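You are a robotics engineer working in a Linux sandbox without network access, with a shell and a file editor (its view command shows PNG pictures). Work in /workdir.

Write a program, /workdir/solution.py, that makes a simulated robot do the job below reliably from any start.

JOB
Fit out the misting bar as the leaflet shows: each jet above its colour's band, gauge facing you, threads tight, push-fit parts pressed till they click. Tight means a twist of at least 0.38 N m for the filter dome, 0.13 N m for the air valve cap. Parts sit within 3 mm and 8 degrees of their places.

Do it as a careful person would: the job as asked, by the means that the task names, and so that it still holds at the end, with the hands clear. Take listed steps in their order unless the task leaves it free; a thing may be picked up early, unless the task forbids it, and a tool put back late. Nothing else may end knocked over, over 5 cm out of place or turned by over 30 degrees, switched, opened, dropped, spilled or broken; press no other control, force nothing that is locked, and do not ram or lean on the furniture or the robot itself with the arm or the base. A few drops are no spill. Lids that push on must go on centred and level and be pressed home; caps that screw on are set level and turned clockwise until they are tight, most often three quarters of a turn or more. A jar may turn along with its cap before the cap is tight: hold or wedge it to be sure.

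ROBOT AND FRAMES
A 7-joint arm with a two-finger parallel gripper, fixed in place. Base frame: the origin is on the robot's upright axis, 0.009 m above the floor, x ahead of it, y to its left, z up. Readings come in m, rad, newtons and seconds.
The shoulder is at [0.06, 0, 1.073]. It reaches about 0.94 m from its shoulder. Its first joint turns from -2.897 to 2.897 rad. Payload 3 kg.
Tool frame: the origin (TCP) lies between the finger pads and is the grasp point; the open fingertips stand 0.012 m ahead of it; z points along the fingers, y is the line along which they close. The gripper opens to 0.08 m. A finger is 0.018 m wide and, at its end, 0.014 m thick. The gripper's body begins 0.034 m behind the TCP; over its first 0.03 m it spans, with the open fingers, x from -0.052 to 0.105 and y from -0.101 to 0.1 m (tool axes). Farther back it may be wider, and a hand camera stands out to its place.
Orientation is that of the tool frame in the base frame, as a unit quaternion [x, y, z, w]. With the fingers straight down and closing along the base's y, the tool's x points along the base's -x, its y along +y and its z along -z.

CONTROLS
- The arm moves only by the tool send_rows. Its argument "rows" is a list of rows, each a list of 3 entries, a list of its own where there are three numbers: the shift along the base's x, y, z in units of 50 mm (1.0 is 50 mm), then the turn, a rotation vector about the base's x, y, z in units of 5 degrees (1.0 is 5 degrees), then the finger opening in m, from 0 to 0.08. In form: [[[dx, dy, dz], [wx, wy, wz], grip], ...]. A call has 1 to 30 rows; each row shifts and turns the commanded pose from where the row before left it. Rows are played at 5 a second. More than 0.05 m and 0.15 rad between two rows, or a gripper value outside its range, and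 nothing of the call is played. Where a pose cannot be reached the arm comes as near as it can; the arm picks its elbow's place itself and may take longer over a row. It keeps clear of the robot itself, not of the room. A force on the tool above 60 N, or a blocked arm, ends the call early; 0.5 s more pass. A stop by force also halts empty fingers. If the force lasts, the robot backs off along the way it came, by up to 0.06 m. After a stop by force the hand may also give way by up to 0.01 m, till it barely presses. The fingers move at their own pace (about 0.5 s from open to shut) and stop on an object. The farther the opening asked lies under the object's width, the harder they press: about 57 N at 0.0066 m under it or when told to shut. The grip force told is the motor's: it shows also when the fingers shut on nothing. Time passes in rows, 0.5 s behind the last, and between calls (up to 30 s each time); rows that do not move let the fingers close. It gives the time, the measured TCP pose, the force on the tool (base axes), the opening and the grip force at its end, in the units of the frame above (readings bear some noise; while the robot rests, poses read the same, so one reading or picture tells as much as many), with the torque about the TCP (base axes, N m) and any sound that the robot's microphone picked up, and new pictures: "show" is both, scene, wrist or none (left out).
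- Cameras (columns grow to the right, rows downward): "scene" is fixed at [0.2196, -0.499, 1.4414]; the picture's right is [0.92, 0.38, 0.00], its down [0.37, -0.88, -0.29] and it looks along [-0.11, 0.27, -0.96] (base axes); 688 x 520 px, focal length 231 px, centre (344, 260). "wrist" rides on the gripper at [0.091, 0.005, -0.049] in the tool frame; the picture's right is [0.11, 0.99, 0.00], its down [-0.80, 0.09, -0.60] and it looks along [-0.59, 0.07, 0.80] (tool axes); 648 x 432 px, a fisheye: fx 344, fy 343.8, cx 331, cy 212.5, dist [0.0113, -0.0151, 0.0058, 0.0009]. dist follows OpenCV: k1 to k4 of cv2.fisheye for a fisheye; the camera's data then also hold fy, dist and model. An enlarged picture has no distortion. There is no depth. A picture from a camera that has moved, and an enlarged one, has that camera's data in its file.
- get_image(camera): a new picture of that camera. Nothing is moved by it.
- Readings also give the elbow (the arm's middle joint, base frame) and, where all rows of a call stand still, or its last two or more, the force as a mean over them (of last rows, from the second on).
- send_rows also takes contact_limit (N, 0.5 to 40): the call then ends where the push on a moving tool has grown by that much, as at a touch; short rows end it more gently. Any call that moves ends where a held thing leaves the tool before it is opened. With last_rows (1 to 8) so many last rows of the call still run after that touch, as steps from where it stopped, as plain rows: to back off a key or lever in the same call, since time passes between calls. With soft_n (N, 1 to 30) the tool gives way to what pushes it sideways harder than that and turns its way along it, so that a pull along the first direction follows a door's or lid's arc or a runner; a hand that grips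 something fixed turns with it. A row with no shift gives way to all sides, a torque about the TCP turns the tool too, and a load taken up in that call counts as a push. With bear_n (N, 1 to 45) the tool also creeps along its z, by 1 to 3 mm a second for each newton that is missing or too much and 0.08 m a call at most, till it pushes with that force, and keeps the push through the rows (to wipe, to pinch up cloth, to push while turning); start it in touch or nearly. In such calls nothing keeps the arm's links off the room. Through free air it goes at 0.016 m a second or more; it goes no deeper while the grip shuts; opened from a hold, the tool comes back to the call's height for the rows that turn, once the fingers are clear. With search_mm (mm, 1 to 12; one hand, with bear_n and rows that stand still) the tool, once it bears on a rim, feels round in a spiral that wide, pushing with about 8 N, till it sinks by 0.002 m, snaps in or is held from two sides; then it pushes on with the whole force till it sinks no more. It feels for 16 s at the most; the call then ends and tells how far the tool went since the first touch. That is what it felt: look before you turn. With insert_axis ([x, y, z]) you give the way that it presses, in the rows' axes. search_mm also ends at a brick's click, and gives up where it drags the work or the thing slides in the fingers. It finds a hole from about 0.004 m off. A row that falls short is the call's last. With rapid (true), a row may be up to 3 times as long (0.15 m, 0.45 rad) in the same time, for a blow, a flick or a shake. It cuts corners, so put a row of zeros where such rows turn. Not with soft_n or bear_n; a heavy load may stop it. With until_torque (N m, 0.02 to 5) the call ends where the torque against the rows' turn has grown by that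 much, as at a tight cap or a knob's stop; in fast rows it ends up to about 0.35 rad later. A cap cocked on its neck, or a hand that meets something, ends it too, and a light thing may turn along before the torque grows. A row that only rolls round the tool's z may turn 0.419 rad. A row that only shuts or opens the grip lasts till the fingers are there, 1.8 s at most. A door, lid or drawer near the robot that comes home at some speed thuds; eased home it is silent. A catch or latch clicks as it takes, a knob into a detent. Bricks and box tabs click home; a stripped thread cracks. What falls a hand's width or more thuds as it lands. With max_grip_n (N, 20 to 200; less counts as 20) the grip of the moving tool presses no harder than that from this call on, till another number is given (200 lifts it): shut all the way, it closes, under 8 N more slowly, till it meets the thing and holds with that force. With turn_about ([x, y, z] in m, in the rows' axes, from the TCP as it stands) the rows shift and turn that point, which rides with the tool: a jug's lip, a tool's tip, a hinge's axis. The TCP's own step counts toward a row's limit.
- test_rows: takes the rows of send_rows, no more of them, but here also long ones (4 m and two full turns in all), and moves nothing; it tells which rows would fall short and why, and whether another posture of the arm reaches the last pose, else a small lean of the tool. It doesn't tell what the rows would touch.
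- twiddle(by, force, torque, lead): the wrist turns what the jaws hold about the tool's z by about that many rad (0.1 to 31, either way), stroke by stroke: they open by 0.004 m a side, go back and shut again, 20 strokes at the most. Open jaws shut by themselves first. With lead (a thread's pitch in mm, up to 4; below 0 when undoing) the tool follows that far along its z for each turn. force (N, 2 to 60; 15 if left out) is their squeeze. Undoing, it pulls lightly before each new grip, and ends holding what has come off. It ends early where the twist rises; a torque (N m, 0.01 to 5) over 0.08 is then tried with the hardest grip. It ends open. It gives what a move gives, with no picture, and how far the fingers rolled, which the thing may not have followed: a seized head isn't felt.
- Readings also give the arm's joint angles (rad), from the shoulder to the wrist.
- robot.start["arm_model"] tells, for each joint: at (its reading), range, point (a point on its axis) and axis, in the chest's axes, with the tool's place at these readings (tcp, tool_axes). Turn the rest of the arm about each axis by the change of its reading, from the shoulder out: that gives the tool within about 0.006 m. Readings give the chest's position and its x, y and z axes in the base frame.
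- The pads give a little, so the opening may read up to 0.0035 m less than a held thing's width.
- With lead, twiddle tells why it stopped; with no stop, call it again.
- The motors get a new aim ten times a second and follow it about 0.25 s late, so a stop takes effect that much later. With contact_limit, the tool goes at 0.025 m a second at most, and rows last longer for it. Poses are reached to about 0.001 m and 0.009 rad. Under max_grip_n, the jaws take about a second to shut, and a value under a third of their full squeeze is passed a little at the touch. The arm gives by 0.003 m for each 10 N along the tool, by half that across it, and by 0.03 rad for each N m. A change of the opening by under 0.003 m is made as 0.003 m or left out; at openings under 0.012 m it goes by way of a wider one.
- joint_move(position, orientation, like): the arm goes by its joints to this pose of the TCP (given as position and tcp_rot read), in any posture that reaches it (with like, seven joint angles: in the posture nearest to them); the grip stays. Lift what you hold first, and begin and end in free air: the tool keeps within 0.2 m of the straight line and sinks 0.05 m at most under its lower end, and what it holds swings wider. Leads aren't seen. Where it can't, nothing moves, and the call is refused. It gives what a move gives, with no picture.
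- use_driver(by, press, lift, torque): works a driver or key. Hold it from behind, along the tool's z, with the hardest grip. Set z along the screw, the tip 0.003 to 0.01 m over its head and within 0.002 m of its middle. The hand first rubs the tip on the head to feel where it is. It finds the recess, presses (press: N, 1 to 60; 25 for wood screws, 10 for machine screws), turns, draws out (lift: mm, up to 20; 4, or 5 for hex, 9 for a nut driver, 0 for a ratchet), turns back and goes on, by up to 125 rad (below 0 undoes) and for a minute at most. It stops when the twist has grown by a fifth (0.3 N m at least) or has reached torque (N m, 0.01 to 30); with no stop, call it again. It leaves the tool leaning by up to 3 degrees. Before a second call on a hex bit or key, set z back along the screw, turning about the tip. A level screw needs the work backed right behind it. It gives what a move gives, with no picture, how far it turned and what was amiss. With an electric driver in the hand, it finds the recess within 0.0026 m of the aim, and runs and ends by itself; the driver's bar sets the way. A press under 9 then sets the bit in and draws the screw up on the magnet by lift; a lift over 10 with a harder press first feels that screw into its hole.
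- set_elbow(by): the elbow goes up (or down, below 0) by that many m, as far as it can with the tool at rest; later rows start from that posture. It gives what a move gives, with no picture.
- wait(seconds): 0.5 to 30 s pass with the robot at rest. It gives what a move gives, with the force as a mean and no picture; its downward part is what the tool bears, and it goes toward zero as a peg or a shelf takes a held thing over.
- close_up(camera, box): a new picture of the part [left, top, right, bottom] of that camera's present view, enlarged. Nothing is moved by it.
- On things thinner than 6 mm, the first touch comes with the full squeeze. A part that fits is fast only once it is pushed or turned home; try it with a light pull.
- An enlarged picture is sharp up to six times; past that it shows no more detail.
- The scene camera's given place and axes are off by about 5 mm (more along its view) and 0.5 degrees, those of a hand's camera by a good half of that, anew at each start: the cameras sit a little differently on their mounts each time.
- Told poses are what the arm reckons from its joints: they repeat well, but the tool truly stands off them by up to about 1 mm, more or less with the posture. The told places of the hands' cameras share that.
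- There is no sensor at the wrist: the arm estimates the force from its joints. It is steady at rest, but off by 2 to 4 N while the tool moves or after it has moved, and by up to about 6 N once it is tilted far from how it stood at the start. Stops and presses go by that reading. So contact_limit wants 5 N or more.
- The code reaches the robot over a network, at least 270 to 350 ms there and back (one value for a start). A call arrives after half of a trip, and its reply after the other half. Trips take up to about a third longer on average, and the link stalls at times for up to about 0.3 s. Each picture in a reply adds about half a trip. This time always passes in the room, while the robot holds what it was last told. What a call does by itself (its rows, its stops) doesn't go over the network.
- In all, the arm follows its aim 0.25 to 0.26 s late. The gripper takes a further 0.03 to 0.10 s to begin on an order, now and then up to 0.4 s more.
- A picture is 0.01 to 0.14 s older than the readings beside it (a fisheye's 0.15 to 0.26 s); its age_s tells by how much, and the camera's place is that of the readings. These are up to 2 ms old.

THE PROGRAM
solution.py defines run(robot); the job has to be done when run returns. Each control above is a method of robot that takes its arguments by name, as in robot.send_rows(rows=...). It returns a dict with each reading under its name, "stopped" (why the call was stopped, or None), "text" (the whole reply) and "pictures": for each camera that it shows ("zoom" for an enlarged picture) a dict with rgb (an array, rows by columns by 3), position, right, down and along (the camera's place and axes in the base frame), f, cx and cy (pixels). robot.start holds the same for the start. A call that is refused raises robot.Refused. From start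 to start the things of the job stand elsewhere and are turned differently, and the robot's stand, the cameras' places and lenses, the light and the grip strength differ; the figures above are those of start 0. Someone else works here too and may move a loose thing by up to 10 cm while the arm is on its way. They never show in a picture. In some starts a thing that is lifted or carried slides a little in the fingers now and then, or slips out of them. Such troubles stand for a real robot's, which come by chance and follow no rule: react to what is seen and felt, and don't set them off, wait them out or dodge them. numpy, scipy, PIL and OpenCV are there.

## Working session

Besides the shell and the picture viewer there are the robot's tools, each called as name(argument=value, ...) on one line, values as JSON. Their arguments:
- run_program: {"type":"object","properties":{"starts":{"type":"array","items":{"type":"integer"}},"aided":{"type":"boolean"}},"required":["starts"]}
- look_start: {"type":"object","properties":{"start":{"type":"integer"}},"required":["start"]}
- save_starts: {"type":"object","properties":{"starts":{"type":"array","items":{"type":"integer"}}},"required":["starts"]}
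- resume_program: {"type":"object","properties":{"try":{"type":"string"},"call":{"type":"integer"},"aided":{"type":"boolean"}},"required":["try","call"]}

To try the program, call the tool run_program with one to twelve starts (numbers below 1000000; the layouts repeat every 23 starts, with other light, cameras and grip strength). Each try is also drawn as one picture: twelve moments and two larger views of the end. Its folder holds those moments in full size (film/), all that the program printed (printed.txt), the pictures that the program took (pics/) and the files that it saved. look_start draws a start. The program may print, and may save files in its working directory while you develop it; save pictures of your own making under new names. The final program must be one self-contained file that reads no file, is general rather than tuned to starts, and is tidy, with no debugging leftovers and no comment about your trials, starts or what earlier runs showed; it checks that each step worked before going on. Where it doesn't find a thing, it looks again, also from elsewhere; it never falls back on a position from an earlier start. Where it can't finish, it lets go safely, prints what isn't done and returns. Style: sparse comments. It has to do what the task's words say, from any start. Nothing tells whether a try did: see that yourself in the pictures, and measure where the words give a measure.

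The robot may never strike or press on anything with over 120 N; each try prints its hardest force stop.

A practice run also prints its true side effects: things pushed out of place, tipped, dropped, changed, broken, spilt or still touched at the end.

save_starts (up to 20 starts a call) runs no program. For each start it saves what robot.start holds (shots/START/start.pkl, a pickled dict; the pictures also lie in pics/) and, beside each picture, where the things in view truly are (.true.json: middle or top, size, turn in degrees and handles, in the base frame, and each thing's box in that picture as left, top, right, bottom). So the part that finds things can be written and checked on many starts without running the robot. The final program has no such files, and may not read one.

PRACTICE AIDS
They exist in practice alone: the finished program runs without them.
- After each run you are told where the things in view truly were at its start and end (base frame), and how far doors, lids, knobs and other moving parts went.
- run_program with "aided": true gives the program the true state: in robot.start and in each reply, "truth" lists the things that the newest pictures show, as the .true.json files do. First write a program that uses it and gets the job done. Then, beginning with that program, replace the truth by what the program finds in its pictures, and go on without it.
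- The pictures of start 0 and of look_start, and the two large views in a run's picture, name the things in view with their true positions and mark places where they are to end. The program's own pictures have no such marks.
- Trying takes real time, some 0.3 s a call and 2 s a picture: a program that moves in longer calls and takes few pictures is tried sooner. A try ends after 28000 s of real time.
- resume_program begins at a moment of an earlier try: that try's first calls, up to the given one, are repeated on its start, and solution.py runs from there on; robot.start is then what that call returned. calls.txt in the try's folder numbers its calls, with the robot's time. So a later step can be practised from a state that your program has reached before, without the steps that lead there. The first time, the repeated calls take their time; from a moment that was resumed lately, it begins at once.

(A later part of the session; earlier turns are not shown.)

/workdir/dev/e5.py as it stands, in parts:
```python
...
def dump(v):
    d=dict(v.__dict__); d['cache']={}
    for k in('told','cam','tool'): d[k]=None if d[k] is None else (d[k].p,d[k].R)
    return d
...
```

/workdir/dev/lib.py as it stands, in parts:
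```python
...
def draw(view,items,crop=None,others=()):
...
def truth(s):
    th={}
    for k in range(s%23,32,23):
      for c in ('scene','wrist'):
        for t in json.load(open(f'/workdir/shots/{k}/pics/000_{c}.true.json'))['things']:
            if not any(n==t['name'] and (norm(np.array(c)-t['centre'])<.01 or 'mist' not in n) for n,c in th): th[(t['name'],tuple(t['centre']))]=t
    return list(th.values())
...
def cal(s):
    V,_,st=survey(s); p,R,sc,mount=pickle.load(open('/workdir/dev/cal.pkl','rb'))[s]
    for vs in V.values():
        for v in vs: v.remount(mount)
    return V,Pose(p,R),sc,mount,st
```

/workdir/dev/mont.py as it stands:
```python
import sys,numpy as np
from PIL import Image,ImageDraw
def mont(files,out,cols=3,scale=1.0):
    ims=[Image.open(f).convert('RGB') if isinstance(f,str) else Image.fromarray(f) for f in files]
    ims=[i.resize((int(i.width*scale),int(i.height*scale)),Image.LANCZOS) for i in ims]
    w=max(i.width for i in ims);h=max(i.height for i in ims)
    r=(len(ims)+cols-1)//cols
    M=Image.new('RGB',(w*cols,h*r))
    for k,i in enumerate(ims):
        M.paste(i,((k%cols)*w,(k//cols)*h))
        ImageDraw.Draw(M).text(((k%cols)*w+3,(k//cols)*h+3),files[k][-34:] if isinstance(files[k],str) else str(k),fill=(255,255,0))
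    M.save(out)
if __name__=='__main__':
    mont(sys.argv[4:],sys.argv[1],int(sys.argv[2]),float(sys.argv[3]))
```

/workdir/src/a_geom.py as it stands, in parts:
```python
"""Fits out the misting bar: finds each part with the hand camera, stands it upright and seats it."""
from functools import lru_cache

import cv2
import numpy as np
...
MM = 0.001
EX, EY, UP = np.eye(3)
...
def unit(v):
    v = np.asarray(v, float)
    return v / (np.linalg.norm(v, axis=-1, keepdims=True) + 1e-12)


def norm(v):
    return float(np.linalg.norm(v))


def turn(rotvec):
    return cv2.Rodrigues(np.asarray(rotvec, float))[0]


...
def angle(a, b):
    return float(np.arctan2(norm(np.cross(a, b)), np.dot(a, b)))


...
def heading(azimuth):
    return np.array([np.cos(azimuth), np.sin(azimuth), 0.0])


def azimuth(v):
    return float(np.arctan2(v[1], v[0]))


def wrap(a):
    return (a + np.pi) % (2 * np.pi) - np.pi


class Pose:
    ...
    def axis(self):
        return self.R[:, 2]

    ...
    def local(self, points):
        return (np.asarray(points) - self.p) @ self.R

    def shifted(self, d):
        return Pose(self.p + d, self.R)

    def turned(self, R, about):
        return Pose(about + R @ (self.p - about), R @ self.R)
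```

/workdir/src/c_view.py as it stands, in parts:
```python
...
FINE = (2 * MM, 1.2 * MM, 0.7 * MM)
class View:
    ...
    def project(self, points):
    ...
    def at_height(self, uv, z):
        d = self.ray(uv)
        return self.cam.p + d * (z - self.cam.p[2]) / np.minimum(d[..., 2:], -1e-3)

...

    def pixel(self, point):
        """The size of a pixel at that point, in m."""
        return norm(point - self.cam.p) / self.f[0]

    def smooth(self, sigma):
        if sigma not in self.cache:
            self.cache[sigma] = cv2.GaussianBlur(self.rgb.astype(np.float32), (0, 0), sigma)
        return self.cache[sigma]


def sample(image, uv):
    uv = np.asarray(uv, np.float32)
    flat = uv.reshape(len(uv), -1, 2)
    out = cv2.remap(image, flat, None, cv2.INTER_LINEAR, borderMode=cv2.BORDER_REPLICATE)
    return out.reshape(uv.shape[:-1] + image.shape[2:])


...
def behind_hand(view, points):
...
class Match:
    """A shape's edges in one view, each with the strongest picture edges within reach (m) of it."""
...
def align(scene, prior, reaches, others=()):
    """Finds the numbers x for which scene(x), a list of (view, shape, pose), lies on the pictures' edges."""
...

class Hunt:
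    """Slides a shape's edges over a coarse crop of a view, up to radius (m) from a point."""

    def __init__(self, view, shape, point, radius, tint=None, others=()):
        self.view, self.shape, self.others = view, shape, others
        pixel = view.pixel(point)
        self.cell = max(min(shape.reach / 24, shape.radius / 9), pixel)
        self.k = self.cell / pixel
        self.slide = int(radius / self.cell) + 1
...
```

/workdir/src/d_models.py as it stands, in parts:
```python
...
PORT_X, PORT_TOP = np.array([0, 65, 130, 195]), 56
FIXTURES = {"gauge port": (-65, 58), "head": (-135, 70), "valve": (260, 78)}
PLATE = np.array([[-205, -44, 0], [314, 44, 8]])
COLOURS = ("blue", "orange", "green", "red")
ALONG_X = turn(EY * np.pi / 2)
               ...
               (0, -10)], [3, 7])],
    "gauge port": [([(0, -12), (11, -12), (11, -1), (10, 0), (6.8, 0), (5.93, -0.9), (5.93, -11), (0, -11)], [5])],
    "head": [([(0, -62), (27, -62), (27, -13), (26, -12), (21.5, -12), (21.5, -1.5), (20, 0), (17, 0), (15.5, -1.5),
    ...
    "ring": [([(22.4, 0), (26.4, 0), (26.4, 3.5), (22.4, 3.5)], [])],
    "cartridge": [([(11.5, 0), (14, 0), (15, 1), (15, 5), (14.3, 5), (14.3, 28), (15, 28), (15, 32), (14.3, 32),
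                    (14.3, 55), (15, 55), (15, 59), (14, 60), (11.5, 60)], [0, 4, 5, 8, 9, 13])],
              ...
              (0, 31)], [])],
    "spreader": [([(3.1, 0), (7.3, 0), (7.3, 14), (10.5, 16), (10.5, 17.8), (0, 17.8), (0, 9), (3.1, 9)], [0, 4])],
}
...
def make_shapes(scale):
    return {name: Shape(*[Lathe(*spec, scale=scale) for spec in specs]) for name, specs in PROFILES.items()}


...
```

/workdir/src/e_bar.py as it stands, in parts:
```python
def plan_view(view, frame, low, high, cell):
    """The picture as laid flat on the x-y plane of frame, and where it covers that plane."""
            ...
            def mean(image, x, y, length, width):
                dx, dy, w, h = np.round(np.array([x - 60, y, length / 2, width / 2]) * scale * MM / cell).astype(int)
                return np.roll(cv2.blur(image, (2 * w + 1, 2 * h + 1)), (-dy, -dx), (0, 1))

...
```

View /tmp/a.png

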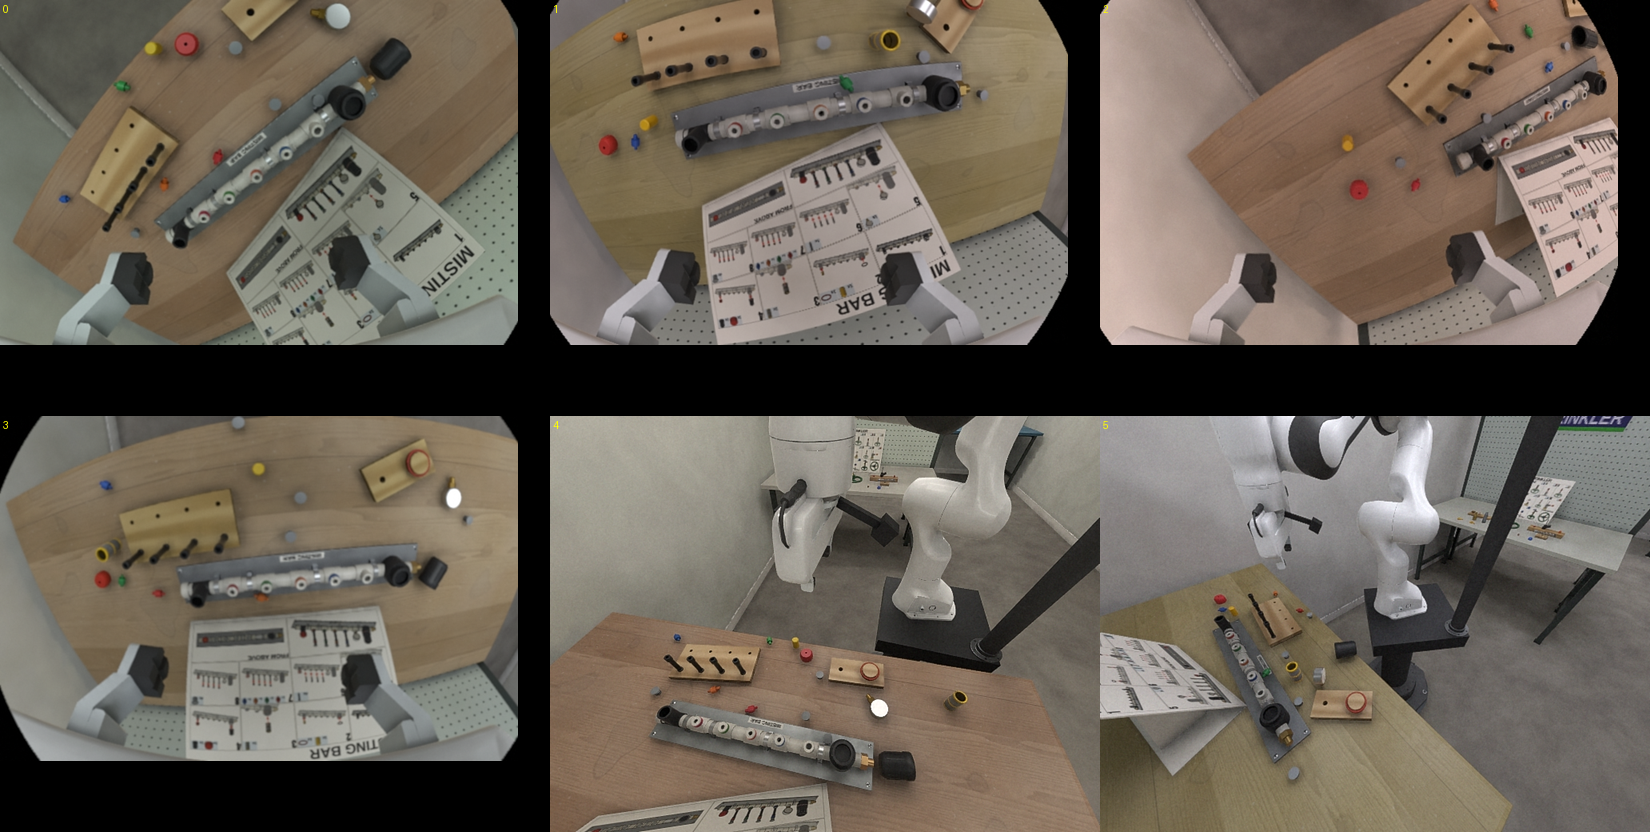

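```bash
cd /workdir
python - <<'EOF'
s=open('/workdir/src/d_models.py').read()
s=s.replace('''    "gauge port": [([(0, -12)''','''    "pipe": [([(0, -210), (15, -210), (15, 306), (0, 306)], [], Pose(UP * 28 * MM, ALONG_X))],
    "peg": [([(0, -9), (23.5, -9), (23.5, 0), (20.3, 0), (20.3, 5), (19, 6.5), (0, 6.5)], [])],
    "gauge port": [([(0, -12)''')
open('/workdir/src/d_models.py','w').write(s)
s=open('/workdir/src/c_view.py').read()
s=s.replace('''class Hunt:''','''def fit(views, shape, pose, spread, others=(), reaches=FINE, axes=np.eye(3)):
    """The pose, shifted and turned onto the pictures' edges by about spread (m and rad along the axes)."""
    def moved(x):
        return pose.turned(turn(axes @ x[3:]), pose(shape.middle)).shifted(axes @ x[:3])

    return moved(align(lambda x: [(view, shape, moved(x)) for view in views], spread, reaches, others))


class Hunt:''')
open('/workdir/src/c_view.py','w').write(s)
EOF
mv src/f_arm.py src/g_arm.py
cat > src/f_bench.py <<'EOF'
# ---------------------------------------------------------------- what is on the bench

HUES = {"blue": (222, 25), "green": (138, 25), "orange": (21, 9), "red": (-1, 13), "yellow": (46, 9)}
STOCK = [("float", "yellow"), ("ring", "red"), ("cartridge", "yellow"), ("cap", "red"), ("dome", "black"),
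         ("gauge", "grey")] + [("riser", "black"), ("spreader", "grey")] * 4 + [("jet", c) for c in COLOURS]
LYING_PITCH = {"spreader": 0.19, "dome": -0.02}
WORK_AREA = np.array([[-0.56, -0.36], [0.66, 0.26]])
LEAFLET_LEAN = np.radians(31)


def hsv(rgb):
    return cv2.cvtColor(np.float32(rgb).reshape(1, -1, 3), cv2.COLOR_RGB2HSV)[0].T.reshape((3,) + np.shape(rgb)[:-1])


def ramp(x, zero, one):
    return np.clip((x - zero) / (one - zero), 0, 1)


def warmth(rgb):
    return (rgb[..., 0] - rgb[..., 2]) / (rgb[..., 0] + rgb[..., 2] + 0.05)


class Part:
    def __init__(self, kind, colour, shape):
        self.kind, self.colour, self.shape = kind, colour, shape
        self.name = f"{colour} jet" if kind == "jet" else kind
        self.pose = None
        self.fitted = False


class Bench:
    """The bar, the parts and the things round them, as far as they have been seen."""

    def __init__(self, bar, scale, views):
        self.bar, self.mm, self.shapes = bar, MM * scale, make_shapes(scale)
        self.level = bar.p[2]
        self.parts = [Part(kind, colour, self.shapes[kind]) for kind, colour in STOCK]
        self.ports = [Pose(bar(np.array([x, 0, PORT_TOP]) * self.mm), bar.R) for x in PORT_X]
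        self.sites = {name: Pose(bar(np.array([x, 0, top]) * self.mm), bar.R) for name, (x, top) in FIXTURES.items()}
        self.rack = self.board = self.leaflet = self.wood = None
        self.front = WORK_AREA[0, 1]
        rim = np.array([heading(a) for a in np.arange(12) * np.pi / 6]) * 7 * self.mm
        self.white = self.colour_at([(view, port.p + rim) for view in views for port in self.ports])
        self.bands = self.read_bands(views)

    @staticmethod
    def colour_at(spots):
        seen = [sample(view.smooth(0.8), view.project(points))[view.inside(view.project(points), 2)
                                                               & ~behind_hand(view, points)] for view, points in spots]
        return np.median(np.concatenate(seen), 0)

    def read_bands(self, views):
        """The band colour of each port; the light shifts all four hues alike."""
        hues = []
        for port in self.ports:
            spots = [(view, np.array([port.p + (heading(azimuth(view.cam.p - port.p) + a) * 10.8 - UP * 7) * self.mm
                                      for a in np.linspace(-0.7, 0.7, 7)])) for view in views]
            hues.append(hsv(self.colour_at(spots) / self.white)[0])

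        def mismatch(order):
            off = wrap(np.radians(np.array(hues) - [HUES[colour][0] for colour in order]))
            return off.var() + 0.1 * off.mean() ** 2

        return min(permutations(COLOURS), key=mismatch)

    def tint(self, colour):
        """A function that tells, from 0 to 1, how much pixels have that colour."""
        def share(rgb):
            rgb = rgb / self.white
            hue, saturation, value = hsv(rgb)
            if colour in HUES:
                middle, width = HUES[colour]
                pale = 0.28 if middle > 90 else np.clip(hsv(self.wood)[1] + 0.04, 0.42, 0.54)
                off = np.abs((hue - middle + 180) % 360 - 180)
                return ramp(off, width + 3, width - 2) * ramp(saturation, pale, pale + 0.13)
            neutral = ramp(warmth(rgb), 0.7 * warmth(self.wood), 0.1 * warmth(self.wood))
            return neutral * (ramp(value, 0.72, 0.5) if colour == "black" else ramp(value, 0.35, 0.55))

        return share

    def slabs(self):
        """The flat things on the bench, each as a frame and two corners in it."""
        known = ((self.bar, PLATE), (self.rack, RACK), (self.board, BOARD))
        return [(frame, corners * self.mm) for frame, corners in known if frame]

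    def support(self, point):
        tops = [high[2] for frame, (low, high) in self.slabs()
                if np.all(((frame.local(point) > low) & (frame.local(point) < high))[:2])]
        return self.level + max(tops, default=0)

    def solids(self, *but):
        """The bar's fittings and the parts, as (shape, pose) pairs."""
        return ([(self.shapes["pipe"], self.bar)] + [(self.shapes["port"], port) for port in self.ports]
                + [(self.shapes[name], pose) for name, pose in self.sites.items()]
                + [(part.shape, part.pose) for part in self.parts if part.pose and part not in but])

    def likeness(self, view, part, pose, others):
        """How well the picture bears out that the part is at that pose, from 0 to 1."""
        match = Match(view, part.shape, pose, MM, others)
        if match.share < 0.35 or match.outline.sum() < 8:
            return 0.0
        inward = max(1.2 * MM / match.pixel, 2) * match.n
        inside = self.tint(part.colour)(sample(view.smooth(0.8), match.uv - inward))[match.outline].mean()
        enough = {"cartridge": 0.25, "gauge": 0.3, "spreader": 0.4}.get(part.kind, 0.55)
        return match.support().mean() * min(1, inside / enough) * min(1, 0.65 + 0.5 * match.share)

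    def stances(self, part):
        """The ways in which a part can rest: its rotation, and how high its foot is if it is in its holder."""
        upright = [turn(UP * a) for a in np.arange(12) * np.pi / 12] if part.kind == "gauge" else [np.eye(3)]
        ways = [(R, None) for R in upright]
        if part.kind in HOLDER_LEVEL:
            ways.append((np.eye(3), HOLDER_LEVEL[part.kind] * self.mm))
        if part.kind in ("cap", "dome", "spreader"):
            ways.append((turn(EX * np.pi), None))
        if part.kind != "ring":
            lying = turn(EY * (np.pi / 2 - LYING_PITCH.get(part.kind, 0))) @ turn(UP * np.pi / 2)
            count = {"riser": 60, "spreader": 16, "cap": 16}.get(part.kind, 24)
            ways += [(turn(UP * a) @ lying, None) for a in np.arange(count) * 2 * np.pi / count]
        return ways

    def resting(self, view, uv, shape, R, foot):
        middle = R @ shape.middle
        if foot is None:
            height = middle[2] - (shape.points @ R[2]).min()
            height += self.support(view.at_height(uv, self.level + height + 4 * MM))
        else:
            height = self.level + foot + middle[2]
        return Pose(view.at_height(uv, height) - middle, R)

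    def recognise(self, view, part, uv, radius):
        """The likeliest pose of the part within radius of that pixel, with its likeness."""
        shape, others = part.shape, self.solids(part)
        point = view.at_height(uv, self.level + shape.reach)
        others = [(s, p) for s, p in others if norm(p(s.middle) - point) < s.reach + shape.reach + radius + 0.06]
        hunt = Hunt(view, shape, point, radius, self.tint(part.colour))
        tries = [(*hunt.best(self.resting(view, uv, shape, *way)), way) for way in self.stances(part)]
        tries.sort(key=lambda t: -t[0])
        best = (0.0, None)
        for score, spot, way in tries[:4]:
            if score > max(0.16, 0.8 * tries[0][0]):
                start = self.resting(view, spot, shape, *way)
                pose = fit([view], shape, start, [3 * MM, 3 * MM, 1.5 * MM, 0.04, 0.04, 0.15], others, (3 * MM,) + FINE)
                likeness = self.likeness(view, part, pose, others)
                if likeness > best[0] and abs((pose(shape.middle) - start(shape.middle))[2]) < 0.012:
                    best = (likeness, pose)
        return best

    def blobs(self, view, part):
        """Patches of the part's colour and size that no known thing accounts for: (strength, pixel)."""
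        step = 3
        uv = np.stack(np.meshgrid(*[np.arange(1, n, step) for n in view.size]), -1)
        rgb = sample(view.smooth(1.5), uv)
        colour = self.tint(part.colour)(rgb).astype(np.float32)
        if part.colour == "grey":
            colour *= np.minimum(rgb.mean(2) / np.median(rgb), 1.5)
        points = view.at_height(uv, self.level + part.shape.reach)
        on_bar = self.bar.local(points)[..., :2]
        free = np.all((on_bar > (WORK_AREA[0, 0], self.front - 0.012)) & (on_bar < WORK_AREA[1]), -1)
        free[free] = ~behind_hand(view, points[free])
        free = free.astype(np.uint8)
        clouds = [pose(shape.points[::5]) for shape, pose in self.solids() if shape is not self.shapes["peg"]]
        for cloud in clouds + [self.leaflet_face(0.03)]:
            cloud = cloud[unit(cloud - view.cam.p) @ view.cam.axis > 0.3]
            if len(cloud) > 2:
                cv2.fillConvexPoly(free, cv2.convexHull(np.int32(view.project(cloud) / step)), 0)
        free = cv2.erode(free, None)
        size = 0.7 * part.shape.radius / view.pixel(points[len(points) // 2, points.shape[1] // 2]) / step
        colour *= free if part.colour != "grey" else 1
        contrast = cv2.GaussianBlur(colour, (0, 0), size) - cv2.GaussianBlur(colour, (0, 0), 2.5 * size)
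        contrast = contrast * free / {"ring": 0.25, "cartridge": 0.5}.get(part.kind, 1)
        found = []
        while len(found) < 10:
            _, strength, _, spot = cv2.minMaxLoc(contrast)
            if strength < 0.07:
                break
            found.append((strength, uv[spot[::-1]]))
            cv2.circle(contrast, spot, int(2.5 * size) + 2, 0, -1)
        return found

    def search(self, views, kinds=None, faintest=0.07):
        """Looks in the views for the parts whose place is not known."""
        for weakest, enough in ((0.25, 0.72), (faintest, 0.6)):
            tried = {}
            for part in sorted(self.parts, key=lambda p: SEARCH_ORDER.index(p.kind)):
                if part.pose or (kinds and part.kind not in kinds):
                    continue
                if part.name not in tried:
                    blobs = [(strength * view.centrality(uv), view, uv)
                             for view in views for strength, uv in self.blobs(view, part) if strength > weakest]
                    tried[part.name] = iter(sorted(blobs, key=lambda b: -b[0])[:40])
                for _, view, uv in tried[part.name]:
                    if any(other.pose and other.name == part.name and view.covers(other, uv) for other in self.parts):
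                        continue
                    likeness, pose = self.recognise(view, part, uv, max(part.shape.reach, 0.02))
                    if likeness > enough and not self.taken(part, pose):
                        part.pose, part.seen = pose, (likeness, view)
                        break

    def taken(self, part, pose):
        middle = pose(part.shape.middle)
        return any(other.pose and other is not part and norm(other.pose(other.shape.middle) - middle) < 0.012
                   for other in self.parts)

    def leaflet_face(self, step):
        if self.leaflet is None:
            return np.zeros((0, 3))
        frame, width = self.leaflet
        x, z = np.meshgrid(np.linspace(0, width, int(width / step) + 2), np.arange(0, 0.38, step))
        return frame(np.stack([x, z * np.tan(LEAFLET_LEAN), z], -1).reshape(-1, 3))

    def map_top(self, views):
        """Finds the colour of the bench top, its front edge and the foot of the leaflet."""
        cell, low, high = 4 * MM, np.array([-0.45, -0.45]), (0.55, 0.32)
        plans = [plan_view(view, self.bar, low, high, cell) for view in views]
        x, y = np.meshgrid(np.arange(low[0], high[0], cell), np.arange(low[1], high[1], cell))
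        self.wood = np.median(np.concatenate([rgb[seen & (np.abs(y + 0.08) < 0.15)] for rgb, seen in plans]), 0) / self.white
        seen = np.any([seen for _, seen in plans], 0)
        wood = np.any([seen & (warmth(rgb / self.white) > 0.55 * warmth(self.wood)) for rgb, seen in plans], 0)
        self.front = y[np.argmax(wood.sum(1) > 0.6 * seen.sum(1) + 10), 0]
        paper = np.float32(np.where(wood, -1, seen & (y > PLATE[1, 1] * self.mm + 0.008)))
        best, middle = 0.7, tuple((np.array([0.06, 0.13]) - low) / cell)
        for yaw in np.arange(-30, 31):
            warp = cv2.getRotationMatrix2D(middle, float(yaw), 1)
            level = cv2.warpAffine(paper, warp, paper.shape[::-1])
            band = cv2.blur(level, (91, 5))
            _, score, _, (u, v) = cv2.minMaxLoc(band[6:] - band[:-6])
            if score > best:
                gaps = np.flatnonzero(np.r_[True, level[v + 4:v + 10, 1:-1].mean(0) < -0.3, True])
                left, right = min(gaps[gaps <= u].max(), u - 45), max(gaps[gaps >= u].min(), u + 45)
                corner = cv2.invertAffineTransform(warp) @ [left, v + 3, 1] * cell + low
                best = score
                self.leaflet = (self.bar * Pose([*corner, 0], turn(UP * np.radians(yaw))), (right - left) * cell)

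    def map_holders(self, views):
        """Places the rack by the risers that stand in it, and the ring's board by the hole beside the ring."""
        def standing(kind):
            return [p.pose.p for p in self.parts if p.kind == kind and p.pose and p.pose.axis[2] > 0.95
                    and abs(p.pose.p[2] - self.level - HOLDER_LEVEL[kind] * self.mm) < 7 * MM]

        feet = sorted(standing("riser"), key=lambda p: p @ self.bar.R[:, 0])
        if len(feet) == 4:
            self.rack = Pose([*np.mean(feet, 0)[:2], self.level], turn(UP * azimuth(feet[-1] - feet[0])))
        for foot in standing("ring"):
            def darkness(yaw):
                hole = Pose([*foot[:2], self.level], turn(UP * yaw))(BOARD_HOLE * self.mm)
                rim = np.array([heading(a) for a in np.arange(8) * np.pi / 4]) * self.mm
                spots = [[(view, hole + r * rim) for view in views] for r in (2.5, 12)]
                return np.nan_to_num(self.colour_at(spots[0]).mean() / self.colour_at(spots[1]).mean(), nan=1)

            yaws = np.radians(np.arange(0, 360, 1.5))
            dark = np.array([darkness(yaw) for yaw in yaws])
            yaw = yaws[np.argmin(sum(np.roll(dark, k) for k in range(-2, 3)))]
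            self.board = Pose([*foot[:2], self.level], turn(UP * yaw))
            self.sites["peg"] = Pose(self.board(UP * HOLDER_LEVEL["ring"] * self.mm))


EOF
python - <<'EOF'
s=open('/workdir/src/d_models.py').read()
s=s.replace('COLOURS = (','''RACK = np.array([[-115, -85, 0], [115, 25, 16]])
BOARD, BOARD_HOLE = np.array([[-40, -35, 0], [110, 35, 16]]), np.array([80, 0, 16])
HOLDER_LEVEL = {"riser": 5, "ring": 25, "jet": 7}
SEARCH_ORDER = ("dome", "cap", "ring", "cartridge", "float", "gauge", "riser", "jet", "spreader")
COLOURS = (''')
open('/workdir/src/d_models.py','w').write(s)
s=open('/workdir/src/a_geom.py').read()
s=s.replace("from functools import lru_cache\n","from functools import lru_cache\nfrom itertools import permutations\n")
open('/workdir/src/a_geom.py','w').write(s)
s=open('/workdir/src/c_view.py').read()
s=s.replace('''    def pixel(self, point):''','''    def centrality(self, uv):
        return 1 - 0.5 * np.abs(2 * uv / self.size - 1).max() ** 4

    def covers(self, part, uv):
        middle = part.pose(part.shape.middle)
        return norm(self.project(middle) - uv) * self.pixel(middle) < part.shape.radius

    def pixel(self, point):''')
open('/workdir/src/c_view.py','w').write(s)
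EOF
cd dev; cat > t5.py <<'EOF'
from lib import *
import warnings; warnings.simplefilter('ignore')
KN={'seal ring':'ring','valve float':'float','mesh cartridge':'cartridge','filter dome':'dome','air valve cap':'cap','small pressure gauge':'gauge','mist riser':'riser','mist spreader':'spreader'}
def one(s):
    V,bar,sc,m,st=cal(s); t=time.time()
    B=Bench(bar,sc,V['cal']); B.map_top(V['survey']); B.search(V['survey']); B.map_holders(V['survey']); dt=time.time()-t; bad=[]
    for t in truth(s):
        n=KN.get(t['name'],t['name']); 
        if 'block' in n or 'bar' in n: continue
        d=[(norm(p.pose(p.shape.middle)-t['centre']),abs(np.degrees(angle(p.pose.axis,UP))-t['tilt'])) for p in B.parts if p.name==n and p.pose]
        if not d or min(d)[0]>.004 or min(d)[1]>7: bad.append((n,np.round(min(d),3).tolist() if d else None))
    L=B.leaflet
    print(s,'%.0fs'%dt,''.join(b[0] for b in B.bands),'front %.3f'%B.front,'leaf',L and (bar.local(L[0].p)[:2].round(2).tolist(),round(np.degrees(wrap(azimuth(L[0].R[:,0])-azimuth(bar.R[:,0])))),round(float(L[1]),2)),'board',B.board and round(np.degrees(wrap(azimuth(B.board.R[:,0])-azimuth(bar.R[:,0])))),'missing',[p.name for p in B.parts if not p.pose],'bad',bad,'low',[(p.name,round(float(p.seen[0]),2)) for p in B.parts if p.pose and p.seen[0]<.75],flush=True)
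    P=lambda p:p and (p.p,p.R)
    pickle.dump(dict(parts=[P(p.pose) for p in B.parts],rack=P(B.rack),board=P(B.board),peg=P(B.sites.get('peg')),leaf=L and (P(L[0]),L[1]),wood=B.wood,front=B.front),open(f'/tmp/bench{s}.pkl','wb'))
    return [draw(p.seen[1],[(p.shape,p.pose)],100) if p.pose else np.zeros((100,100,3),np.uint8) for p in B.parts]
if __name__=='__main__':
    from multiprocessing import Pool
    cv2.setNumThreads(0)
    r=Pool(2).map(one,[int(a) for a in sys.argv[1:]] or range(23),1); mont(sum(r,[]),'/tmp/a.png',18,1)
EOF
export OMP_NUM_THREADS=1 OPENBLAS_NUM_THREADS=1; python t5.py
```

```text
0 26s bogr front -0.286 leaf ([-0.27, 0.24], -18, 0.41) board -9 missing ['gauge', 'riser'] bad [('gauge', None), ('riser', [0.005, 0.088]), ('riser', [0.005, 0.119]), ('riser', [0.005, 0.168]), ('riser', [0.063, 0.168])] low [('dome', 0.74), ('riser', 0.69), ('riser', 0.61)]
1 28s bogr front -0.290 leaf ([-0.12, 0.17], 7, 0.42) board 19 missing ['dome', 'riser', 'riser'] bad [('dome', None), ('riser', [0.057, 0.089]), ('riser', [0.005, 0.089]), ('riser', [0.005, 0.097]), ('riser', [0.057, 0.097])] low [('cartridge', 0.68), ('gauge', 0.65), ('riser', 0.72), ('riser', 0.69)]
2 24s bogr front -0.286 leaf ([-0.11, 0.05], 18, 0.46) board 3 missing ['riser', 'riser', 'riser'] bad [('riser', [0.005, 0.15]), ('riser', [0.06, 0.15]), ('riser', [0.12, 0.15]), ('riser', [0.18, 0.15])] low [('gauge', 0.64), ('riser', 0.61)]
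3 29s bogr front -0.290 leaf ([-0.19, 0.08], 4, 0.44) board 18 missing ['riser'] bad [('gauge', [0.008, 0.083]), ('riser', [0.059, 0.358]), ('riser', [0.005, 0.358])] low [('dome', 0.68), ('gauge', 0.64), ('spreader', 0.66)]
4 26s bogr front -0.286 leaf ([-0.27, 0.13], 11, 0.4) board -7 missing ['riser'] bad [('dome', [0.316, 1.44]), ('riser', [0.004, 0.062]), ('riser', [0.056, 0.084]), ('riser', [0.004, 0.084])] low [('gauge', 0.66), ('riser', 0.72), ('riser', 0.68)]
5 22s bogr front -0.290 leaf ([-0.04, 0.05], 16, 0.42) board 46 missing ['riser'] bad [('riser', [0.005, 0.073]), ('riser', [0.005, 0.085]), ('riser', [0.005, 0.086]), ('riser', [0.064, 0.086])] low [('dome', 0.62), ('riser', 0.66), ('riser', 0.67)]
6 16s bogr front -0.290 leaf ([-0.23, 0.12], 2, 0.4) board -18 missing ['dome'] bad [('dome', None), ('gauge', [0.011, 3.878])] low [('gauge', 0.73), ('riser', 0.61), ('riser', 0.63)]
7 19s bogr front -0.290 leaf ([-0.06, 0.13], 5, 0.43) board -11 missing ['gauge'] bad [('gauge', None), ('riser', [0.004, 0.11])] low [('riser', 0.73), ('riser', 0.7), ('riser', 0.61)]
9 23s bogr front -0.286 leaf ([-0.19, 0.09], 12, 0.45) board -11 missing ['riser', 'riser'] bad [('gauge', [0.02, 0.146]), ('riser', [0.061, 0.08]), ('riser', [0.061, 0.165])] low [('dome', 0.71), ('gauge', 0.61), ('riser', 0.73), ('riser', 0.72)]
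8 29s bogr front -0.290 leaf ([-0.25, 0.23], -14, 0.44) board 3 missing ['dome', 'gauge', 'riser', 'riser'] bad [('dome', None), ('gauge', None), ('riser', [0.065, 0.054]), ('riser', [0.064, 0.112])] low [('ring', 0.73), ('riser', 0.75)]
10 24s bogr front -0.290 leaf ([-0.13, 0.11], 11, 0.46) board -2 missing ['riser', 'riser'] bad [('dome', [0.62, 1.355]), ('gauge', [0.019, 1.112]), ('riser', [0.004, 0.096]), ('riser', [0.004, 0.153]), ('riser', [0.057, 0.153]), ('riser', [0.112, 0.153])] low [('dome', 0.7), ('gauge', 0.62), ('riser', 0.65)]
11 29s bogr front -0.286 leaf ([-0.23, 0.16], -13, 0.44) board 3 missing ['gauge', 'riser', 'riser'] bad [('gauge', None), ('riser', [0.005, 0.112]), ('riser', [0.058, 0.358]), ('riser', [0.115, 0.358]), ('spreader', [0.054, 0.084])] low [('dome', 0.7), ('spreader', 0.65)]
12 23s bogr front -0.290 leaf ([-0.01, 0.12], 12, 0.42) board 2 missing ['cap', 'riser'] bad [('cap', None), ('riser', [0.005, 0.291]), ('riser', [0.005, 0.086]), ('riser', [0.058, 0.086])] low [('gauge', 0.64), ('riser', 0.65), ('riser', 0.62)]
13 24s bogr front -0.286 leaf ([-0.26, 0.19], -7, 0.41) board -1 missing ['riser', 'riser', 'riser'] bad [('riser', [0.059, 0.088]), ('riser', [0.118, 0.088]), ('riser', [0.177, 0.088])] low [('gauge', 0.63), ('riser', 0.68), ('green jet', 0.73)]
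15 12s bogr front -0.286 leaf ([-0.11, 0.15], 5, 0.41) board -2 missing [] bad [('riser', [0.005, 0.153]), ('riser', [0.005, 0.222]), ('riser', [0.004, 0.304]), ('riser', [0.005, 0.17])] low [('dome', 0.61), ('gauge', 0.74), ('riser', 0.64), ('riser', 0.63), ('riser', 0.61)]
14 29s bogr front -0.286 leaf ([-0.12, 0.1], -2, 0.42) board 25 missing ['gauge', 'riser', 'riser'] bad [('gauge', None), ('riser', [0.057, 0.014]), ('riser', [0.057, 0.234]), ('riser', [0.004, 0.234])] low [('riser', 0.73)]
16 23s bogr front -0.286 leaf ([-0.12, 0.24], -11, 0.4) board -2 missing ['dome', 'riser', 'riser', 'riser'] bad [('dome', None), ('riser', [0.065, 0.044]), ('riser', [0.005, 0.044]), ('riser', [0.065, 0.044]), ('riser', [0.129, 0.044])] low [('riser', 0.64)]
17 21s bogr front -0.286 leaf ([-0.18, 0.17], 4, 0.42) board 3 missing ['riser'] bad [('riser', [0.005, 0.083]), ('riser', [0.062, 0.083])] low [('gauge', 0.7), ('riser', 0.63)]
18 26s bogr front -0.286 leaf ([-0.05, 0.15], 5, 0.42) board -2 missing ['riser'] bad [('riser', [0.004, 0.152]), ('riser', [0.056, 0.19])] low [('gauge', 0.7), ('riser', 0.71)]
19 23s bogr front -0.286 leaf ([-0.24, 0.15], -13, 0.44) board -9 missing ['riser', 'riser'] bad [('riser', [0.057, 0.217]), ('riser', [0.112, 0.217])] low [('gauge', 0.67)]
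20 25s bogr front -0.290 leaf ([-0.19, 0.13], 0, 0.46) board 12 missing ['riser', 'riser'] bad [('dome', [0.318, 8.353]), ('cap', [0.004, 1.187]), ('gauge', [0.004, 0.921]), ('riser', [0.006, 0.177]), ('riser', [0.006, 0.079]), ('riser', [0.057, 0.079]), ('riser', [0.115, 0.079])] low [('dome', 0.62), ('gauge', 0.63), ('riser', 0.69)]
21 29s bogr front -0.286 leaf ([-0.27, 0.19], 0, 0.44) board 0 missing ['gauge', 'riser'] bad [('gauge', None), ('riser', [0.004, 0.111]), ('riser', [0.057, 0.13])] low [('dome', 0.68), ('riser', 0.73), ('riser', 0.65)]
22 29s bogr front -0.286 leaf ([-0.21, 0.17], 0, 0.41) board 5 missing ['gauge', 'riser', 'riser'] bad [('dome', [0.638, 3.702]), ('gauge', None), ('riser', [0.064, 0.219]), ('riser', [0.005, 0.219]), ('riser', [0.005, 0.064]), ('riser', [0.063, 0.064])] low [('dome', 0.7), ('riser', 0.72), ('riser', 0.72)]
```

```bash
cd /workdir/dev && python - <<'EOF'
from lib import *
ims=[]
for s,n in ((1,'dome'),(6,'dome'),(8,'dome'),(16,'dome'),(22,'dome'),(12,'cap'),(0,'gauge'),(5,'gauge'),(7,'gauge'),(8,'gauge'),(11,'gauge'),(14,'gauge')):
    V,bar,sc,m,st=cal(s); t=[t for t in truth(s) if n in t['name']][0]; c=np.array(t['centre'])
    B=Bench(bar,sc,V['cal']); B.map_top(V['survey']); part=[p for p in B.parts if p.kind==n][0]
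    v=max(V['survey'],key=lambda v:v.centrality(v.project(c))); uv=v.project(c)
    l,po=B.recognise(v,part,uv,.02); print(s,n,round(l,2),[(round(a,2),round(norm(b-uv))) for a,b in B.blobs(v,part)][:3],po and round(Match(v,part.shape,po,MM).support().mean(),2))
    ims.append(draw(v,[(part.shape,po or Pose(c))],300))
mont(ims,'/tmp/a.png',6,1)
EOF
```

```text
1 dome 0.51 [(0.5, 10)] 0.79
6 dome 0.55 [(0.51, 5), (0.15, 224)] 0.71
8 dome 0.53 [(0.51, 4), (0.15, 206), (0.11, 299)] 0.83
16 dome 0.4 [(0.52, 8)] 0.45
22 dome 0.35 [(0.47, 14), (0.11, 423)] 0.61
12 cap 0.57 [(0.43, 3), (0.31, 340)] 0.84
0 gauge 0.48 [(0.38, 198), (0.33, 8), (0.27, 393)] 0.48
5 gauge 0.39 [(0.37, 187), (0.35, 8), (0.28, 264)] 0.39
7 gauge 0.69 [(0.52, 23), (0.4, 230), (0.28, 100)] 0.69
8 gauge 0.48 [(0.58, 18), (0.43, 459), (0.38, 391)] 0.48
11 gauge 0.52 [(0.63, 19), (0.39, 371), (0.27, 332)] 0.52
14 gauge 0.51 [(0.57, 15), (0.37, 271), (0.29, 375)] 0.51
```

View /tmp/a.png

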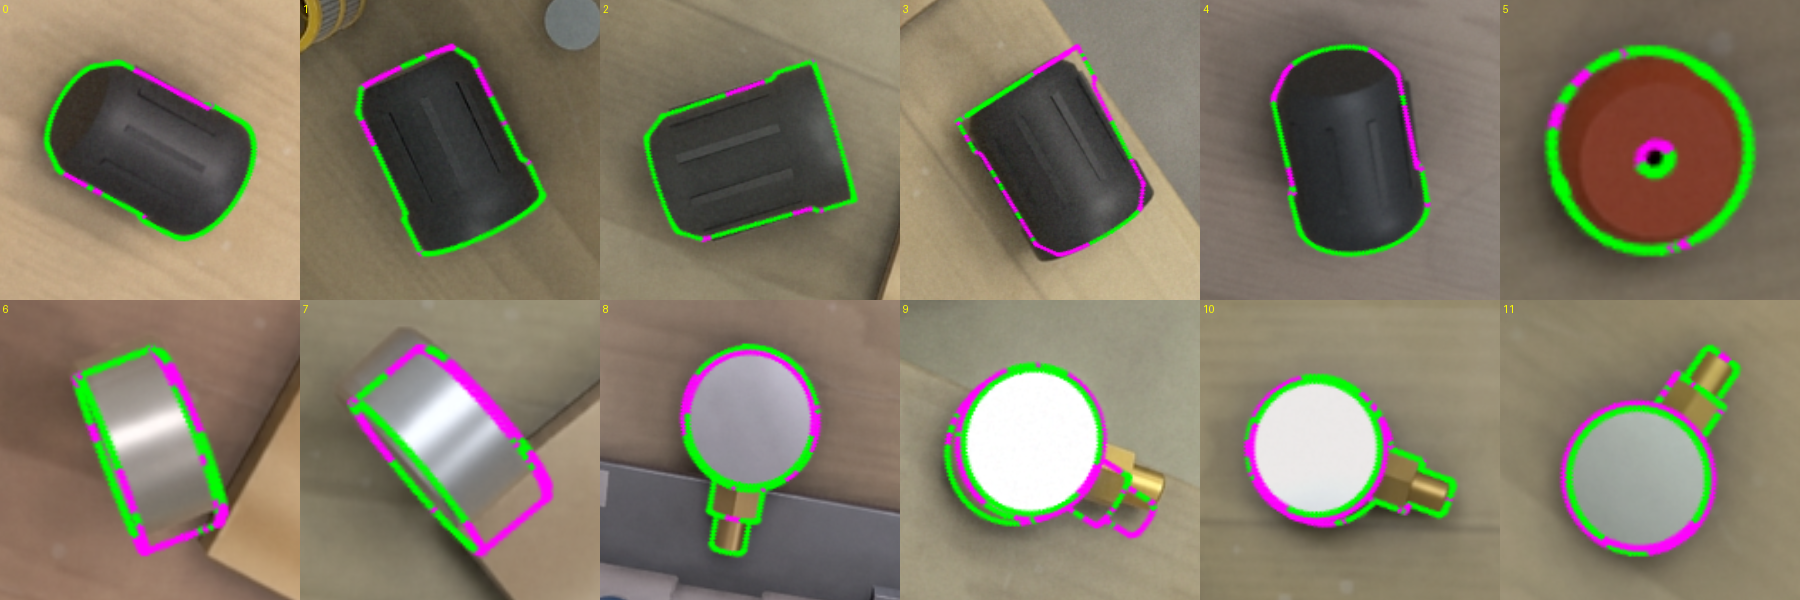

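```bash
cd /workdir/dev && python - <<'EOF'
from lib import *
D=pickle.load(open('/workdir/runs/006_start7/meas.pkl','rb'))
ims=[d[1]['rgb'] for d in D if 'gauge' in d[0]]
for s in (0,5):
    V,bar,sc,m,st=cal(s); t=[t for t in truth(s) if 'gauge' in t['name']][0]; c=np.array(t['centre']); print(t)
    for v in V['survey']+V['mid']:
        if v.inside(v.project(c),40):
            u=v.project(c); ims.append(cv2.resize(cv2.getRectSubPix(v.rgb,(160,160),tuple(u)),(648,648),interpolation=cv2.INTER_CUBIC))
mont(ims[:10],'/tmp/a.png',5,.55)
print([(s,t['tilt'],t['size']) for s in range(23) for t in truth(s) if 'gauge' in t['name']])
EOF
```

```text
{'name': 'small pressure gauge', 'centre': [0.602, -0.261, 0.765], 'size': [0.046, 0.023, 0.07], 'yaw': -2.0, 'tilt': 0, 'foot_top_z': [0.731, 0.8], 'box': [493, 296, 516, 311]}
{'name': 'small pressure gauge', 'centre': [0.335, 0.332, 0.769], 'size': [0.048, 0.024, 0.071], 'yaw': -96.0, 'tilt': 0, 'foot_top_z': [0.733, 0.805], 'box': [267, 314, 282, 337]}
[(0, 0, [0.046, 0.023, 0.07]), (1, 90, [0.042, 0.021, 0.063]), (2, 90, [0.044, 0.022, 0.066]), (3, 90, [0.044, 0.022, 0.065]), (4, 90, [0.041, 0.021, 0.062]), (5, 0, [0.048, 0.024, 0.071]), (6, 90, [0.041, 0.021, 0.062]), (7, 98, [0.044, 0.022, 0.066]), (8, 90, [0.047, 0.024, 0.071]), (9, 90, [0.045, 0.022, 0.067]), (10, 90, [0.041, 0.02, 0.061]), (11, 90, [0.042, 0.021, 0.063]), (12, 90, [0.042, 0.021, 0.063]), (13, 90, [0.043, 0.022, 0.065]), (14, 90, [0.042, 0.021, 0.062]), (15, 90, [0.044, 0.022, 0.066]), (16, 90, [0.048, 0.024, 0.071]), (17, 90, [0.047, 0.023, 0.07]), (18, 90, [0.041, 0.021, 0.062]), (19, 90, [0.041, 0.021, 0.062]), (20, 90, [0.042, 0.021, 0.062]), (21, 90, [0.042, 0.021, 0.062]), (22, 98, [0.047, 0.023, 0.07])]
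```

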